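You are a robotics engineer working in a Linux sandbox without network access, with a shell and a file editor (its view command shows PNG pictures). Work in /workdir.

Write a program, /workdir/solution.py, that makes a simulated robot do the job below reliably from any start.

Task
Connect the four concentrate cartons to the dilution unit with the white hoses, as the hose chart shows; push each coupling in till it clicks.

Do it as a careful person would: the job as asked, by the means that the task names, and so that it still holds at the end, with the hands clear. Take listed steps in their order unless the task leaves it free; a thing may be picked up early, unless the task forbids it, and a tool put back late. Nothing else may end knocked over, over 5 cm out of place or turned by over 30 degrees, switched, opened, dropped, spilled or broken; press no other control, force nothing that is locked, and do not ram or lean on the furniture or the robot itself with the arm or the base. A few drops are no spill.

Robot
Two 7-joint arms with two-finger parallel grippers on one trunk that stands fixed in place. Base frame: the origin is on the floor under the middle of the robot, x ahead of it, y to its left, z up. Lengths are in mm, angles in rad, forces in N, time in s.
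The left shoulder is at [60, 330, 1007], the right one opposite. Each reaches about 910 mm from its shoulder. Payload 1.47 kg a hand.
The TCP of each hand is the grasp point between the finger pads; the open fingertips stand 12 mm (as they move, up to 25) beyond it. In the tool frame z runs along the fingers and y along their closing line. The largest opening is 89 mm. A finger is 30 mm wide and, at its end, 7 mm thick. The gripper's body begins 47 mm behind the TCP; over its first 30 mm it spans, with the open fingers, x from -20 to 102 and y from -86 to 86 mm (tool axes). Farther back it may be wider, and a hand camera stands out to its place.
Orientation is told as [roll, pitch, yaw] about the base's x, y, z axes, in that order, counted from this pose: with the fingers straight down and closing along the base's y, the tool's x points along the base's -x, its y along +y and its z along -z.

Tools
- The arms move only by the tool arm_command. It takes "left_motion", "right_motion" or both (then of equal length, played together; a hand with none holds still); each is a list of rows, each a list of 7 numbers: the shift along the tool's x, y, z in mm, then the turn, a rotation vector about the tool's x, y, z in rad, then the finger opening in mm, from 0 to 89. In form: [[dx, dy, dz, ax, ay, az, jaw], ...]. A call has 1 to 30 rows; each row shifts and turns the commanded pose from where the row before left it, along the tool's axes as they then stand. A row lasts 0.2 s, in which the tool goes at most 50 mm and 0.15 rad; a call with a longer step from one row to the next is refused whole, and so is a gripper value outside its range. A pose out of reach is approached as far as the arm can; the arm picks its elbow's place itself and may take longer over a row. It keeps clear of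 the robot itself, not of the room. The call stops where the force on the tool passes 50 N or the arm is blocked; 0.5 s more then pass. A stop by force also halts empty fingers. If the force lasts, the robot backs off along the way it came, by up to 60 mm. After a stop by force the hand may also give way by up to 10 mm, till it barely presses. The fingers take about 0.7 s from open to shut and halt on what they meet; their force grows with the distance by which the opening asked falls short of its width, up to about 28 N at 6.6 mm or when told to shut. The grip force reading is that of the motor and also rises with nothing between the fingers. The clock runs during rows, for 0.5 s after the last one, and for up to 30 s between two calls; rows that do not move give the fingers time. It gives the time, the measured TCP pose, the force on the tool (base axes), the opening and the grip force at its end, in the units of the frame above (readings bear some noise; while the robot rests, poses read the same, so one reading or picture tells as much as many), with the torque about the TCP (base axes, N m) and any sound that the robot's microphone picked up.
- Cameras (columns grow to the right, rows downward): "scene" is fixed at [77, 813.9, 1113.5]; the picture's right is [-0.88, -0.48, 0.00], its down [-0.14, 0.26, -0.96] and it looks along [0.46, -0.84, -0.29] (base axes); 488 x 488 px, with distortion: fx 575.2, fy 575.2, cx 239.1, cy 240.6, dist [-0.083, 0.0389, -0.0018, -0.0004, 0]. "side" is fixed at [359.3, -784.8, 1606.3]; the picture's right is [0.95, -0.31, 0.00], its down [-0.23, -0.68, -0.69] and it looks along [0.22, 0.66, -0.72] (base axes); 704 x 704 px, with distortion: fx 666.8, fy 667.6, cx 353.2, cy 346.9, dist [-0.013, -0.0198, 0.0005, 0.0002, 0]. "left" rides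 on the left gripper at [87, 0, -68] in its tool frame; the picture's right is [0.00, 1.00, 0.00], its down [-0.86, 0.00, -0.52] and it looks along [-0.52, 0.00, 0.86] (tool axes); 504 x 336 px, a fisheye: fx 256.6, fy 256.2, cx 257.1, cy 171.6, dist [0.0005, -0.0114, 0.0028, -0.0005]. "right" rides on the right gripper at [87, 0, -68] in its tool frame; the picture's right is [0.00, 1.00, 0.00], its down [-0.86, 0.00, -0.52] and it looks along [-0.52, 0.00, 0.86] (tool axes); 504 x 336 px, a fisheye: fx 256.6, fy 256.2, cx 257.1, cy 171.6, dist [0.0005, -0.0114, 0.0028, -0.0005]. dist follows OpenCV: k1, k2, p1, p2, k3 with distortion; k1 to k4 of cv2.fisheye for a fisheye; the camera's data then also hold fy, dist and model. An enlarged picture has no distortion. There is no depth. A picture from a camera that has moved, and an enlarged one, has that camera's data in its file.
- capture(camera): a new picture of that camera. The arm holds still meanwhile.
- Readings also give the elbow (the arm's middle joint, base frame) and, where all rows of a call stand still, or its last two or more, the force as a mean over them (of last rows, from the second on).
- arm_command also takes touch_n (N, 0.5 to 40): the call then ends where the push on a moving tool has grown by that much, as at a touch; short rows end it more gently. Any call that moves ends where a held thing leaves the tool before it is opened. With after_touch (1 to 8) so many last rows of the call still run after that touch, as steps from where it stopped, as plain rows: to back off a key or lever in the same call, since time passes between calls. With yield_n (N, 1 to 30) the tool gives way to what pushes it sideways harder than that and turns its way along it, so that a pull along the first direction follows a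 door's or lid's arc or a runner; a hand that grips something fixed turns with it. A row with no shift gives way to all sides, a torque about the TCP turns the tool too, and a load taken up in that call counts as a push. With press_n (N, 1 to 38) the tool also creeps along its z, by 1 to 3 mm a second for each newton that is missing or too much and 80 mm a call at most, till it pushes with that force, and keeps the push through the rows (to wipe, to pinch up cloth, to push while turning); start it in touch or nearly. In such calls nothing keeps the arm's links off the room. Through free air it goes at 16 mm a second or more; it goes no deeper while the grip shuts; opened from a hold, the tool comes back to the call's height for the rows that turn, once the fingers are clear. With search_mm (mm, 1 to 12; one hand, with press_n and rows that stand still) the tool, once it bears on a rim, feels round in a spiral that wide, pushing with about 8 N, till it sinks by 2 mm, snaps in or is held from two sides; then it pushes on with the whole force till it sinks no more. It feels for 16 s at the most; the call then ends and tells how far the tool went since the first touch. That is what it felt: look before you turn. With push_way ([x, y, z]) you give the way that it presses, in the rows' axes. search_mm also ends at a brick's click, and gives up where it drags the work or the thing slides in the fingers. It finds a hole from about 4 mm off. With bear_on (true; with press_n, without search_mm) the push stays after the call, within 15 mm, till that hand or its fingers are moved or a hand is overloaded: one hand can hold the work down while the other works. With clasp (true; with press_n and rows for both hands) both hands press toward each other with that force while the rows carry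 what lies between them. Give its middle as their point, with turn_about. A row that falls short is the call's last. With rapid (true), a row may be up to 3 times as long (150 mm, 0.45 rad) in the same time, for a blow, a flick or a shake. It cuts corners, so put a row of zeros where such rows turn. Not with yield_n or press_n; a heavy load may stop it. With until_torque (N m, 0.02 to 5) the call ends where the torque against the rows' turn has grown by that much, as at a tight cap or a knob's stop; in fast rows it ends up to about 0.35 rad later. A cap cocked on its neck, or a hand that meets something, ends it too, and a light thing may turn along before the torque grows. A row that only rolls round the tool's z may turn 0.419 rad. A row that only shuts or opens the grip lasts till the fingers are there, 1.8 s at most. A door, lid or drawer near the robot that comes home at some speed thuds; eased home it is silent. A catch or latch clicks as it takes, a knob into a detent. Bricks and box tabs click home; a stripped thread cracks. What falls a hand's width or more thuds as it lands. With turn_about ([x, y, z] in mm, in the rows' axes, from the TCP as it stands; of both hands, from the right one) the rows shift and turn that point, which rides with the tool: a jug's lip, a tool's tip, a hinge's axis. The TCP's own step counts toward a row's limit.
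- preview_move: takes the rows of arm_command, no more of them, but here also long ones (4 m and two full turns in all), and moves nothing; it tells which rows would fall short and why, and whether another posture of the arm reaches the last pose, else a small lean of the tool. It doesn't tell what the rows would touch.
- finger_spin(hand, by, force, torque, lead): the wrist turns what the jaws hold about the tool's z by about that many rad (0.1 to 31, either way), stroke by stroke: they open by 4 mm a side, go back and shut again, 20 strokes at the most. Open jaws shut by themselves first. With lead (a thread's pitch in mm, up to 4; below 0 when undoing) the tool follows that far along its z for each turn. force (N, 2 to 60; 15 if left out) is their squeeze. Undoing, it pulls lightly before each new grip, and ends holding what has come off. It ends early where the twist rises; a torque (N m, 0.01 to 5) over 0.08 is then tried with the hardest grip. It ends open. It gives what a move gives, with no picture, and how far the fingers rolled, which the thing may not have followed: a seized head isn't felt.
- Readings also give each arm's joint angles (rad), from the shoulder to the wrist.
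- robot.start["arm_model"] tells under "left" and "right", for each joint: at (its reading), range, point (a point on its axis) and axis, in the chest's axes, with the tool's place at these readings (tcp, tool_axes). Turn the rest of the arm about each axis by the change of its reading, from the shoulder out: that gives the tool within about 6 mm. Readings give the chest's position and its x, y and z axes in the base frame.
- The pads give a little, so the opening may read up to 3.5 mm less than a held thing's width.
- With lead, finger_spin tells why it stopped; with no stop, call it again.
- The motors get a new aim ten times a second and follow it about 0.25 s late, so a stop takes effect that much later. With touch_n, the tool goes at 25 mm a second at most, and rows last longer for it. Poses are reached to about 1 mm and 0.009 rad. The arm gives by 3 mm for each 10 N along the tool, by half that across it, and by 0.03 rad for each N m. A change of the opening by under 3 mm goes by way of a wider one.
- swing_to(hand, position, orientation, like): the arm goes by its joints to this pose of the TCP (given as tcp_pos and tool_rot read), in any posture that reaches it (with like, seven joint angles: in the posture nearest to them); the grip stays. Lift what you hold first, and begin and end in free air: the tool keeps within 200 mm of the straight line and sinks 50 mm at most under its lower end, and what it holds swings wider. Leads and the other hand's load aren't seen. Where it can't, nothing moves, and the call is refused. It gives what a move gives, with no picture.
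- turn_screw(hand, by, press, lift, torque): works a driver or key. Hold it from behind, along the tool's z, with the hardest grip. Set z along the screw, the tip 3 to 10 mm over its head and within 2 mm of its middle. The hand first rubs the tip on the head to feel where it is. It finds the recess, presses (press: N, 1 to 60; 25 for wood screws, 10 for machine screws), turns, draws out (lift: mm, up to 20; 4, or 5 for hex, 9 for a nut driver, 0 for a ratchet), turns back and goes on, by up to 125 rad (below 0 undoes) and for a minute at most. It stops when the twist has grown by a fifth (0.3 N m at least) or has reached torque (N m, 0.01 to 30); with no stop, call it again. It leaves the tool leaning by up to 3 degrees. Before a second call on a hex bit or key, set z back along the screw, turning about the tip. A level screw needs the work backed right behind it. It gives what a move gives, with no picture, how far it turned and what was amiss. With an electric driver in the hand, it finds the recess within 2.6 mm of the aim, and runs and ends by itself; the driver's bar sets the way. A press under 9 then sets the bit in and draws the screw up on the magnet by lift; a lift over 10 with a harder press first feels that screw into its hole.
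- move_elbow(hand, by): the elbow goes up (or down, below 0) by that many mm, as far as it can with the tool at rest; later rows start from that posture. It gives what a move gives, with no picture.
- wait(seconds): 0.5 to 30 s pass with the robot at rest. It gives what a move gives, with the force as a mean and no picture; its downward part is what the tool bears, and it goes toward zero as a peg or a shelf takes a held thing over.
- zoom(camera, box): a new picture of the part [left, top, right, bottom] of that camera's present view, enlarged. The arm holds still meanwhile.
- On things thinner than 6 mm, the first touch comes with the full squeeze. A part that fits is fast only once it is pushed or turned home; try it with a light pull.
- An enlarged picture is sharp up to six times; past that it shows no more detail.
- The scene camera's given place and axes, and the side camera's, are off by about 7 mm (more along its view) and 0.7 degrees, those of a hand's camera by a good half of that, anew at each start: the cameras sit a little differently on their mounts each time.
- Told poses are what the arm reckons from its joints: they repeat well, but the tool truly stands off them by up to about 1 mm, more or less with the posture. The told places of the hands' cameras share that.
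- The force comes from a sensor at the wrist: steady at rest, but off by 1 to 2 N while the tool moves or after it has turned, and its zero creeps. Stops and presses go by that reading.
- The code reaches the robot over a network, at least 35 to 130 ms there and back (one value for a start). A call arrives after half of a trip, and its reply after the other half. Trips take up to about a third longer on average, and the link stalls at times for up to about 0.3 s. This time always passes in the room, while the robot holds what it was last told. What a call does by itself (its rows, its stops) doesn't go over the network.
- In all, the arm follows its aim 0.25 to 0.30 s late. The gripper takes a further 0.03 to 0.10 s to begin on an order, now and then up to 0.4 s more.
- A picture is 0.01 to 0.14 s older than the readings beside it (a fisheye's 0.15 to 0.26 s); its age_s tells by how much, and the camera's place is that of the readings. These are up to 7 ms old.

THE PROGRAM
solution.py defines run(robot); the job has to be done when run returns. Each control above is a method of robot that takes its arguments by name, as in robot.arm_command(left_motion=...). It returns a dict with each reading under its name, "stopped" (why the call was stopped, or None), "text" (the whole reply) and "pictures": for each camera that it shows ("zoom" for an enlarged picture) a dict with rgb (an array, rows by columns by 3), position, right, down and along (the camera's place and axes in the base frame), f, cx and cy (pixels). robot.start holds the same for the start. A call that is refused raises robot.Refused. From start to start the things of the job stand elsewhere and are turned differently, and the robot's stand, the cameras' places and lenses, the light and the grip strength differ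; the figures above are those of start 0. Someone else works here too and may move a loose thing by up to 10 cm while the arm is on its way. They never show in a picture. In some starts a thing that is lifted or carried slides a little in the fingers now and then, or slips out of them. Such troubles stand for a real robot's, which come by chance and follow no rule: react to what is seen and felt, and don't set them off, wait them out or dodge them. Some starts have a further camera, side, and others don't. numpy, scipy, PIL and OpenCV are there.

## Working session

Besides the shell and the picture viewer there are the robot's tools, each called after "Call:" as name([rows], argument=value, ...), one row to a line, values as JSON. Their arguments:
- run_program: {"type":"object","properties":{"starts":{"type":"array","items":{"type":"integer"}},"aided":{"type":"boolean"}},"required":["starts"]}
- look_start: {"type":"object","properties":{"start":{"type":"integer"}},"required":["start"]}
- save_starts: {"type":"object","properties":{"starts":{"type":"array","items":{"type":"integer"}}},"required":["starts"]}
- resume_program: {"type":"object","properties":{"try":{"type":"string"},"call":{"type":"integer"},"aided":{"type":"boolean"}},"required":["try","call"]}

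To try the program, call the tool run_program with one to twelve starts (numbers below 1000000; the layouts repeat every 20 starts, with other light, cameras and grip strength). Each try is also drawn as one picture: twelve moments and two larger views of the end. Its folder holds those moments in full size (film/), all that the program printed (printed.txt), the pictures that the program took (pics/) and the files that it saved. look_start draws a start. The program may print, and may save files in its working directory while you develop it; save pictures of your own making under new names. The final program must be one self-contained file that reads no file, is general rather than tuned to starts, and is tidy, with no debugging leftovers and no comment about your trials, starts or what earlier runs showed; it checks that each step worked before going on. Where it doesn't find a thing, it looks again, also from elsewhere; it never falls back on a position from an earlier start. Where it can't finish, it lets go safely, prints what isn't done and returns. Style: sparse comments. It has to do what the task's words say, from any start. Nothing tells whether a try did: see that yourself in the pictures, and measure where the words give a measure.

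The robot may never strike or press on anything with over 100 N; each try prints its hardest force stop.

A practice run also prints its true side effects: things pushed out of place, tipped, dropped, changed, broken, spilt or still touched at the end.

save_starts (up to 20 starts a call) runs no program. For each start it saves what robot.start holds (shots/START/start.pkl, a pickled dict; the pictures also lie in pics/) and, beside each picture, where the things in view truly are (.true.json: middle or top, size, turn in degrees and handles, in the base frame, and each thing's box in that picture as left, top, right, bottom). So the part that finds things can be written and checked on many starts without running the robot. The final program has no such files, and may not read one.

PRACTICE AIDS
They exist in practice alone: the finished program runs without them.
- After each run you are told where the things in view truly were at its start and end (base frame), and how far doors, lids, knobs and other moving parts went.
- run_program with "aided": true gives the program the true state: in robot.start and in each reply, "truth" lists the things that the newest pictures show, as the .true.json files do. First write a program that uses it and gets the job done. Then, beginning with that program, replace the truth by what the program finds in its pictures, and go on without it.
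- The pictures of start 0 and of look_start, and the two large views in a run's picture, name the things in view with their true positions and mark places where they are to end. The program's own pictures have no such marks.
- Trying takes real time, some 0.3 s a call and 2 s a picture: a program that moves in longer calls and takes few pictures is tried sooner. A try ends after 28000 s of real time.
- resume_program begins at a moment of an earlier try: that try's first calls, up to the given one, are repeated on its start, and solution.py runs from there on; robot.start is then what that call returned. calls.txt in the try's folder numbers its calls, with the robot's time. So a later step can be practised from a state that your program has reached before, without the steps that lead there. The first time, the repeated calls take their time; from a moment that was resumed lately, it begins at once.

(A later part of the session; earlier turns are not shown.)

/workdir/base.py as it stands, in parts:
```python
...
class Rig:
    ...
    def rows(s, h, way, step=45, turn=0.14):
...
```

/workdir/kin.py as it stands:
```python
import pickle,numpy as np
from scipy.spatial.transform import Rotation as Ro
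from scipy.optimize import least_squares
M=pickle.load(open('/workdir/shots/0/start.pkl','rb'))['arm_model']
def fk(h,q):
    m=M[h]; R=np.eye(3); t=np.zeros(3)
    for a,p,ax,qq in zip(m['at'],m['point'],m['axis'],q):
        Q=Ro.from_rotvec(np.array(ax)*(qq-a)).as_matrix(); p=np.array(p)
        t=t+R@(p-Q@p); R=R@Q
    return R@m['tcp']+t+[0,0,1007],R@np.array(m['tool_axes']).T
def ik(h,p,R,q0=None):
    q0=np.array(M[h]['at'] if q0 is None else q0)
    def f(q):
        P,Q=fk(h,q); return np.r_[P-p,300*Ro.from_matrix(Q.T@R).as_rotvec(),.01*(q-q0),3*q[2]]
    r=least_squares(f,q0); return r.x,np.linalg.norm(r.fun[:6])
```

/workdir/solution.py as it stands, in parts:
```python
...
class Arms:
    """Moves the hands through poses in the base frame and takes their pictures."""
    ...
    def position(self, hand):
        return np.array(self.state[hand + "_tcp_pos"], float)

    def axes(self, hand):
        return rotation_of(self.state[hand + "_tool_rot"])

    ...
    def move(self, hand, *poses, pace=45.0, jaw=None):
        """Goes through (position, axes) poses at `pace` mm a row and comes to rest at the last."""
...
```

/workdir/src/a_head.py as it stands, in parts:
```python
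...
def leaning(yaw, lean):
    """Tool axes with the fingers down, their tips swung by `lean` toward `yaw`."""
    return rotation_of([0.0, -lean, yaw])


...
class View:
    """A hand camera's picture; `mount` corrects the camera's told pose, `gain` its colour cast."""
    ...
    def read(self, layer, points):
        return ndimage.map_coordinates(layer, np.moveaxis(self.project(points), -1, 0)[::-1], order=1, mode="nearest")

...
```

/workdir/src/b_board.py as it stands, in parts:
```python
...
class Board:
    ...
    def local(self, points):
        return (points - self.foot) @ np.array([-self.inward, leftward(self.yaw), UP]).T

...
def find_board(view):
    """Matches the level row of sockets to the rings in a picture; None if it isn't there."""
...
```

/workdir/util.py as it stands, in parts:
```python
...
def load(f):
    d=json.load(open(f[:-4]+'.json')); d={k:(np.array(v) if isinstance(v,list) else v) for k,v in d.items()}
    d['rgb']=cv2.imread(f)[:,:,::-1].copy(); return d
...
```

View /workdir/v/m.png

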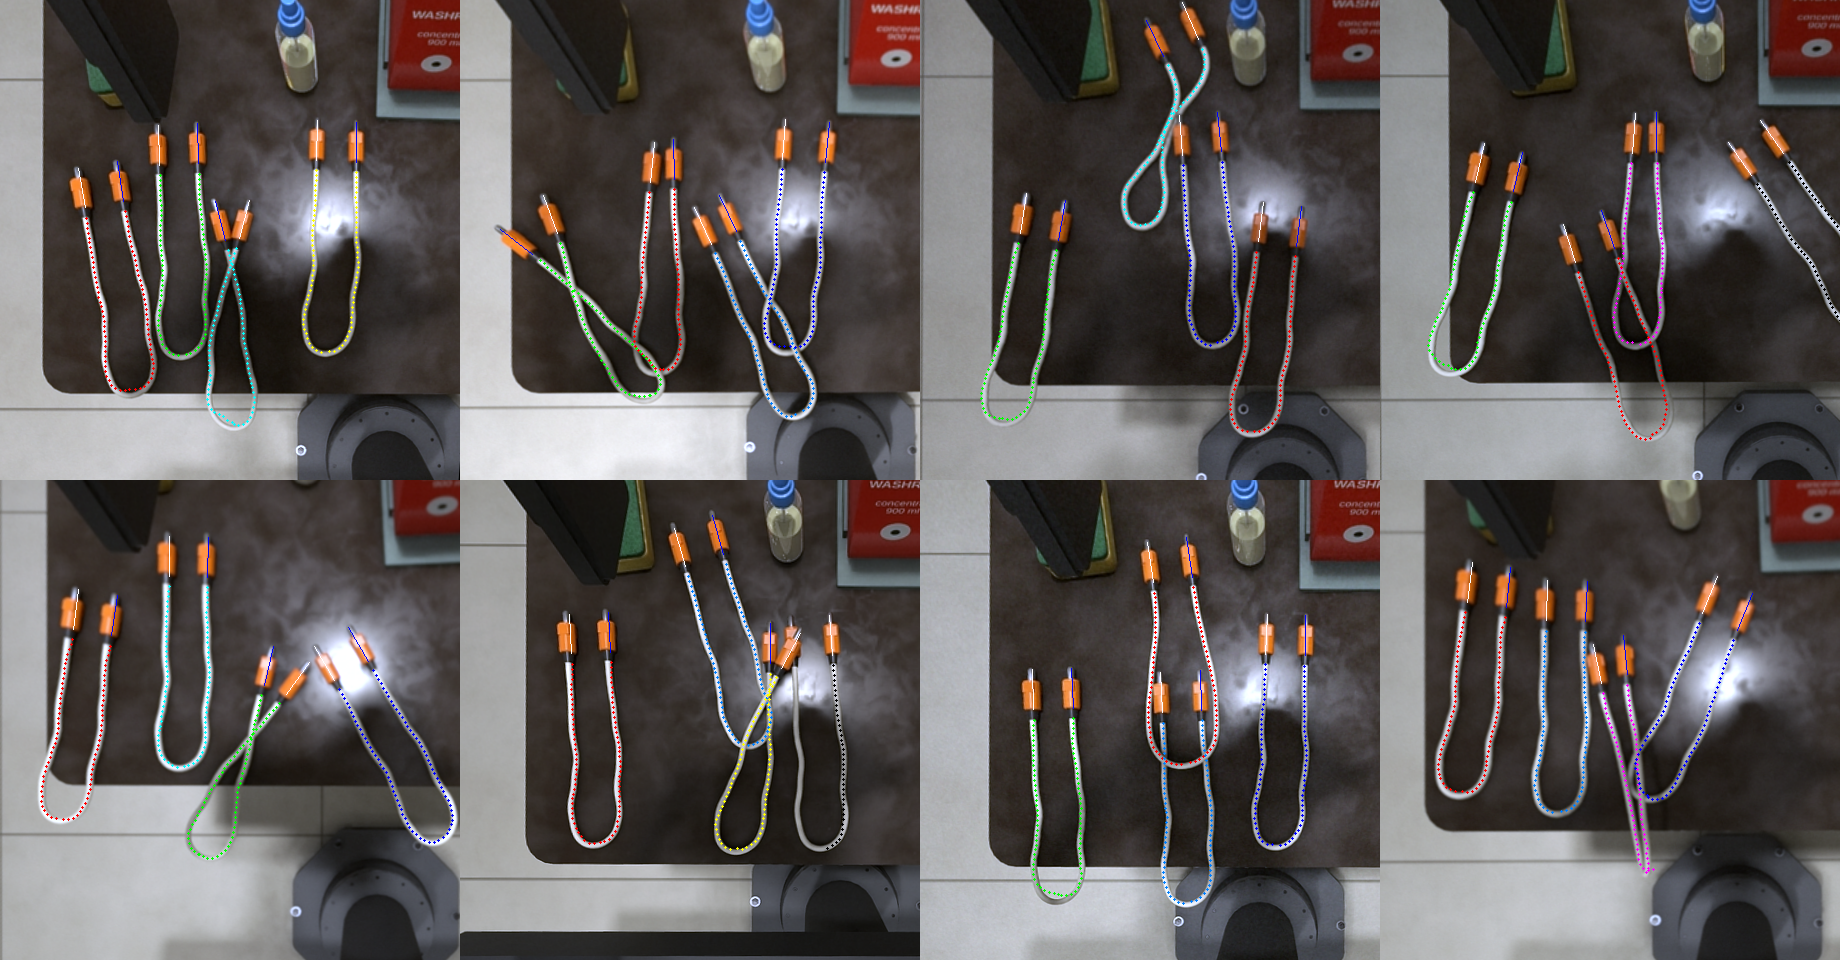

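```bash
cd /workdir && cat > k2.py <<'E'
from kin import *
import json
exec(open('src/a_head.py').read()); exec(open('src/b_board.py').read())
np.set_printoptions(precision=2,suppress=True,linewidth=200)
m=M['right']
for k in m: print(k,np.array(m[k]).round(2).tolist())
for i in range(20):
    S=pickle.load(open(f'shots/{i}/start.pkl','rb'))
    b=find_board(View(S['pictures']['right']))
    seen={}
    for c in S['pictures']:
        for t in json.load(open(f'shots/{i}/pics/000_{c}.true.json'))['things']: seen[(t['name'],tuple(t['centre']))]=t
    bot=[b.local(np.array(k[1]))[:2].round().tolist() for k in seen if 'blue spray head' in k[0]]
    print(i,S['chest position'],S['arm_model']['right']['point'][1],b.foot.round(),bot)
for x,z,lean in [(400,760,.2),(430,760,.2),(470,760,.2),(400,760,.1),(350,760,0),(430,840,.2),(400,840,.2),(400,1060,0),(400,1060,.2),(300,1060,0),(300,1060,-.1)]:
    q,e=ik('right',[x,-330,z],leaning(0,lean)); print(x,z,lean,q,round(e,1))
E
python k2.py; cat runs/005_start*/printed.txt | grep -i -m3 -B1 -A3 short | head -30
```

```text
at [0.77, -0.23, 0.08, 1.79, 0.02, 1.58, -2.29]
range [[-3.05, 3.05], [-2.02, 2.06], [-3.05, 3.05], [-0.05, 3.16], [-3.05, 3.05], [-1.66, 3.11], [-3.05, 3.05]]
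point [[60.0, -330.0, 0.0], [60.0, -330.0, 0.0], [11.7, -376.9, 285.2], [45.2, -338.3, 297.2], [269.0, -80.1, 378.3], [269.0, -80.1, 378.3], [319.0, -22.9, 281.3]]
axis [[0.0, 0.0, 1.0], [-0.7, 0.72, 0.0], [-0.16, -0.16, 0.97], [-0.75, 0.66, -0.02], [0.66, 0.75, 0.01], [-0.75, 0.66, -0.0], [0.0, -0.0, -1.0]]Traceback (most recent call last):
  File "/workdir/k2.py", line 6, in <module>
    for k in m: print(k,np.array(m[k]).round(2).tolist())
                        ~~~~~~~~~~~~~~~~~~~~^^^
numpy._core._exceptions._UFuncOutputCastingError: Cannot cast ufunc 'multiply' output from dtype('float64') to dtype('bool') with casting rule 'same_kind'
```

```bash
cd /workdir && sed -i 's/print(k,np.array(m\[k\]).round(2).tolist())/k in ("tcp",) and print(k,m[k])/' k2.py && python k2.py; grep -i -m2 -h short runs/005_start*/*.txt | cut -c1-400| head -8; tail -3 runs/005_start0/calls.txt | cut -c1-600
```

```text
tcp [319.1, -23.0, 131.5]
0 [0.1, -0.1, 1007.0] [60.0, -330.0, 0.0] [ 649. -212.  734.] [[-22.0, 362.0]]
1 [0.1, -0.0, 1006.9] [60.0, -330.0, 0.0] [ 658. -266.  734.] []
2 [0.0, -0.2, 1006.9] [60.0, -330.0, 0.0] [ 595. -242.  739.] []
3 [0.0, 0.2, 1007.0] [60.0, -330.0, 0.0] [ 651. -161.  733.] [[-19.0, 361.0]]
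4 [0.0, -0.2, 1007.0] [60.0, -330.0, 0.0] [ 646. -161.  728.] [[-20.0, 361.0]]
5 [0.1, -0.1, 1007.0] [60.0, -330.0, 0.0] [ 706. -312.  727.] [[-11.0, 362.0]]
6 [0.1, 0.1, 1007.1] [60.0, -330.0, 0.0] [ 598. -279.  729.] []
7 [-0.0, 0.0, 1007.1] [60.0, -330.0, 0.0] [ 704. -313.  729.] []
8 [-0.1, -0.0, 1006.9] [60.0, -330.0, 0.0] [ 608. -261.  729.] [[-11.0, 361.0]]
9 [-0.1, -0.0, 1007.1] [60.0, -330.0, 0.0] [ 657. -162.  725.] [[-16.0, 362.0]]
10 [-0.0, 0.0, 1007.2] [60.0, -330.0, 0.0] [ 566. -292.  733.] [[-59.0, 392.0]]
11 [-0.0, 0.0, 1007.1] [60.0, -330.0, 0.0] [ 555. -314.  729.] [[-17.0, 364.0]]
12 [-0.1, -0.1, 1007.1] [60.0, -330.0, 0.0] [ 702. -210.  730.] []
13 [0.2, 0.1, 1007.0] [60.0, -330.0, 0.0] [ 653. -290.  736.] []
14 [0.1, 0.2, 1007.0] [60.0, -330.0, 0.0] [ 651. -312.  734.] [[-23.0, 362.0]]
15 [-0.0, -0.1, 1007.0] [60.0, -330.0, 0.0] [ 561. -259.  724.] [[-8.0, 359.0]]
16 [-0.0, -0.0, 1007.1] [60.0, -330.0, 0.0] [ 704. -307.  726.] []
17 [0.1, -0.0, 1007.1] [60.0, -330.0, 0.0] [ 613. -363.  735.] [[-10.0, 363.0]]
18 [-0.2, 0.1, 1007.0] [60.0, -330.0, 0.0] [ 652. -338.  735.] [[-32.0, 387.0]]
19 [0.1, 0.2, 1007.0] [60.0, -330.0, 0.0] [ 606. -309.  727.] [[-18.0, 359.0]]
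400 760 0.2 [ 0.   -3.32  0.    4.21 -0.    2.06 -3.14] 0.0
430 760 0.2 [ 0.    0.09 -0.    2.78  0.    0.08 -3.14] 0.0
470 760 0.2 [ 0.    0.18 -0.    2.64  0.    0.13 -3.14] 0.0
400 760 0.1 [ 0.   -3.44  0.    4.28 -0.    2.2  -3.14] 0.0
350 760 0 [ 0.   -0.09 -0.    2.89  0.    0.34 -3.14] 0.0
430 840 0.2 [ 0.   -0.22 -0.    2.75 -0.    0.41 -3.14] 0.0
400 840 0.2 [ 0.   -0.33 -0.    2.85 -0.    0.42 -3.14] 0.0
400 1060 0 [ 0.   -0.47 -0.    2.22 -0.    1.39 -3.14] 0.0
400 1060 0.2 [ 0.   -0.65 -0.    2.4  -0.    1.19 -3.14] 0.0
300 1060 0 [ 0.   -0.83 -0.    2.44 -0.    1.53 -3.14] 0.0
300 1060 -0.1 [ 0.   -0.74 -0.    2.38 -0.    1.6  -3.14] 0.0
93 122.1 s arm_command
94 125.3 s arm_command
95 125.4 s zoom
```

```bash
cd /workdir && cat > e1.py <<'E'
import pickle
def run(robot):
    A=Arms(robot); D={}
    A.move('left',(np.array([330,480,1100.]),leaning(0,0)))
    A.move('right',(np.array([350,-480,1050.]),leaning(0,0)))
    print(A.state['left_joint angles'],A.state['right_joint angles'])
    for hand,sg in (('right',-1),('left',1)):
        A.move(hand,(np.array([450,sg*150,950.]),leaning(0,0)))
        print(A.state[hand+'_joint angles'])
        for lean in (0.2,0):
          for x in (380,460,560,660):
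            line=''
            for y in (630,480,330,150,0,-150,-300):
                for yaw in (-1.5,-0.7,0,0.7,1.5):
                    p,R=A.position(hand),A.axes(hand); rows=[]
                    for g in (np.array([x,y,860.]),np.array([x,y,760.])):
                        Q=leaning(yaw,lean)
                        rows.append([*map(float,R.T@(g-p)),*map(float,Rotation.from_matrix(R.T@Q).as_rotvec()),30.]); p,R=g,Q
                    r=robot.preview_move(**{hand+'_motion':rows})
                    D[hand,lean,x,y,yaw]=r
        A.move(hand,(np.array([350,sg*480,1050.]),leaning(0,0)))
    pickle.dump(D,open('data.pkl','wb'))
E
cat src/*.py e1.py > solution.py
```

```text
(no output)
```

Call:
run_program(starts=[0])

```text
start 0: the program ran to its end; ended at 90 s after 567 calls; force stops 0; side effects: none; picture: runs/007_start0/film.png
truly, at the start (base frame, mm): white suction hose middle [380.0, 335.0, 733.0]; orange hose coupling middle [498.0, 365.0, 737.0], turned -85.0 degrees; orange hose coupling middle [501.0, 326.0, 737.0], turned -85.0 degrees; white suction hose middle [476.0, 239.0, 737.0]; orange hose coupling middle [575.0, 300.0, 739.0], turned 130.0 degrees; orange hose coupling middle [591.0, 272.0, 738.0], turned 102.0 degrees; white suction hose middle [461.0, 202.0, 735.0]; orange hose coupling middle [580.0, 208.0, 738.0], turned -97.0 degrees; orange hose coupling middle [580.0, 174.0, 737.0], turned -93.0 degrees; white suction hose middle [468.0, 73.0, 734.0]; orange hose coupling middle [580.0, 119.0, 737.0], turned -77.0 degrees; orange hose coupling middle [589.0, 81.0, 737.0], turned -77.0 degrees; blue spray button middle [670.0, 150.0, 837.0], slid to -0.0 (shut 0.0, open 5.0); blue spray head middle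 [670.0, 150.0, 805.0], turned 0.0 degrees
truly, at the end (base frame, mm): white suction hose middle [380.0, 335.0, 733.0]; orange hose coupling middle [498.0, 365.0, 737.0], turned -85.0 degrees; orange hose coupling middle [501.0, 326.0, 737.0], turned -85.0 degrees; white suction hose middle [476.0, 239.0, 737.0]; orange hose coupling middle [575.0, 300.0, 739.0], turned 130.0 degrees; orange hose coupling middle [591.0, 272.0, 738.0], turned 102.0 degrees; white suction hose middle [461.0, 202.0, 735.0]; orange hose coupling middle [580.0, 208.0, 738.0], turned -97.0 degrees; orange hose coupling middle [580.0, 174.0, 737.0], turned -93.0 degrees; white suction hose middle [468.0, 73.0, 734.0]; orange hose coupling middle [580.0, 119.0, 737.0], turned -77.0 degrees; orange hose coupling middle [589.0, 81.0, 737.0], turned -77.0 degrees; white spray button middle [662.0, -655.0, 839.0], slid to -0.0 (shut 0.0, open 5.0); blue concentrate carton middle [700.0, -472.0, 813.0], turned -90.0 degrees; white spray head middle [662.0, -655.0, 807.0], turned 70.0 degrees; green concentrate carton middle [700.0, -376.0, 813.0], turned -90.0 degrees
truly, parts that move: blue spray button slides from 0 (shut) to 5 (open) mm: -0 at the start, -0 to -0 on the way, -0 at the end; white spray button slides from 0 (shut) to 5 (open) mm: -0 at the start, -0 to -0 on the way, -0 at the end
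[0.953, -1.073, -0.738, 2.105, -0.674, 1.892, -2.847] [0.869, -1.007, -0.829, 2.224, -0.679, 1.7, -2.906]
[1.543, -0.229, -1.051, 2.206, -0.227, 1.063, -2.527]
[1.681, -0.3, -1.166, 2.204, -0.314, 1.082, -2.461]
```

```bash
cd /workdir && python - <<'E'
import pickle,collections,re
D=pickle.load(open('runs/007_start0/data.pkl','rb'))
print(list(D.values())[2]); print(list(D.values())[22])
c=collections.Counter(re.sub(r'-?[\d.]+\d','#',r['text']) for r in D.values())
for k,n in c.most_common(12): print(n,k[:400])
E
```

```text
{'stopped': None, 'text': 'right hand would fall short: row 1, 2 (row 1: the arm is stretched; short by 329.0 mm and 0.07 rad; no clear posture reaches the last pose from here)', 'right hand would fall short': 'row 1, 2 (row 1: the arm is stretched; short by 329.0 mm and 0.07 rad; no clear posture reaches the last pose from here)', 'pictures': {}}
{'stopped': None, 'text': 'every row is in reach', 'every row is in reach': '', 'pictures': {}}
303 every row is in reach
86 right hand would fall short: row 1, 2 (row 1: the arm is stretched; short by # mm and # rad; no clear posture reaches the last pose from here)
43 left hand would fall short: row 1, 2 (row 1: joint 7 at its end (1 is at the shoulder); short by # mm and # rad; another posture of the arm reaches the last pose)
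24 right hand would fall short: row 1, 2 (row 1: joint 7 at its end (1 is at the shoulder); short by # mm and # rad; another posture of the arm reaches the last pose)
18 left hand would fall short: row 1, 2 (row 1: joint 2, 7 at its end (1 is at the shoulder); short by # mm and # rad; another posture of the arm reaches the last pose)
17 right hand would fall short: row 1, 2 (row 1: the arm is stretched; short by # mm and # rad; no clear posture reaches the last pose from here; it does with the tool turned by [#, #, #] rad about the base axes)
16 right hand would fall short: row 1, 2 (row 1: joint 7 at its end (1 is at the shoulder); short by # mm and # rad; no clear posture reaches the last pose from here)
16 left hand would fall short: row 1, 2 (row 1: the arm is stretched; short by # mm and # rad; no clear posture reaches the last pose from here)
13 left hand would fall short: row 1, 2 (row 1: the arm is stretched; short by # mm and # rad; no clear posture reaches the last pose from here; it does with the tool turned by [#, #, #] rad about the base axes)
6 right hand would fall short: row 1, 2 (row 1: joint 7 at its end (1 is at the shoulder); short by # mm and # rad; no clear posture reaches the last pose from here; it does with the tool turned by [#, #, #] rad about the base axes)
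5 right hand would fall short: row 1, 2 (row 1: joint 2, 7 at its end (1 is at the shoulder); short by # mm and # rad; another posture of the arm reaches the last pose)
3 left hand would fall short: row 1, 2 (row 1: joint 7 at its end (1 is at the shoulder); short by # mm and # rad; no clear posture reaches the last pose from here; it does with the tool turned by [#, #, #] rad about the base axes)
```

```bash
cd /workdir && python - <<'E'
import pickle,collections,re
D=pickle.load(open('runs/007_start0/data.pkl','rb'))
def c(r):
    t=r['text']
    return '.' if 'every' in t else 's' if 'stretched' in t else '7' if '7 at' in t else '?'
print('y',(630,480,330,150,0,-150,-300),'yaw -1.5..1.5')
for hand in ('right','left'):
  for lean in (0.2,0):
    for x in (380,460,560,660):
        print(hand[0],lean,x,'  '.join(''.join(c(D[hand,lean,x,y,yaw]) for yaw in (-1.5,-0.7,0,0.7,1.5)) for y in (630,480,330,150,0,-150,-300)),sep='\t')
E
```

```text
y (630, 480, 330, 150, 0, -150, -300) yaw -1.5..1.5
r	0.2	380	sssss  ssss7  ss..7  .....  .....  ....7  ....7
r	0.2	460	ssss7  ssss7  ssss7  ....7  ....7  ....7  ....7
r	0.2	560	ssss7  ssss7  ssss7  s...7  ....7  ....7  ....7
r	0.2	660	ssss7  ssss7  ssss7  sss.7  ....7  ....7  ...77
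r	0	380	sssss  ssss7  ssss7  .....  .....  ....7  ....7
r	0	460	sssss  ssss7  ssss7  ....7  ....7  ....7  ....7
r	0	560	ssss7  ssss7  ssss7  ....7  ....7  ....7  ....7
r	0	660	sssss  ssss7  ssss7  sss77  ....7  ....7  ...77
l	0.2	380	77...  77...  7....  7....  .....  .....  ....s
l	0.2	460	77...  77...  7....  7....  7....  7....  7..ss
l	0.2	560	77...  77...  7....  7....  7....  7...s  7ssss
l	0.2	660	77...  77...  77...  7....  7....  7.sss  7ssss
l	0	380	77...  77...  7....  7....  .....  .....  7....
l	0	460	77...  77...  7....  7....  7....  7....  7ssss
l	0	560	77...  77...  7....  7....  7....  ?....  7ssss
l	0	660	777..  77...  77...  7....  7....  ?7sss  7ssss
```

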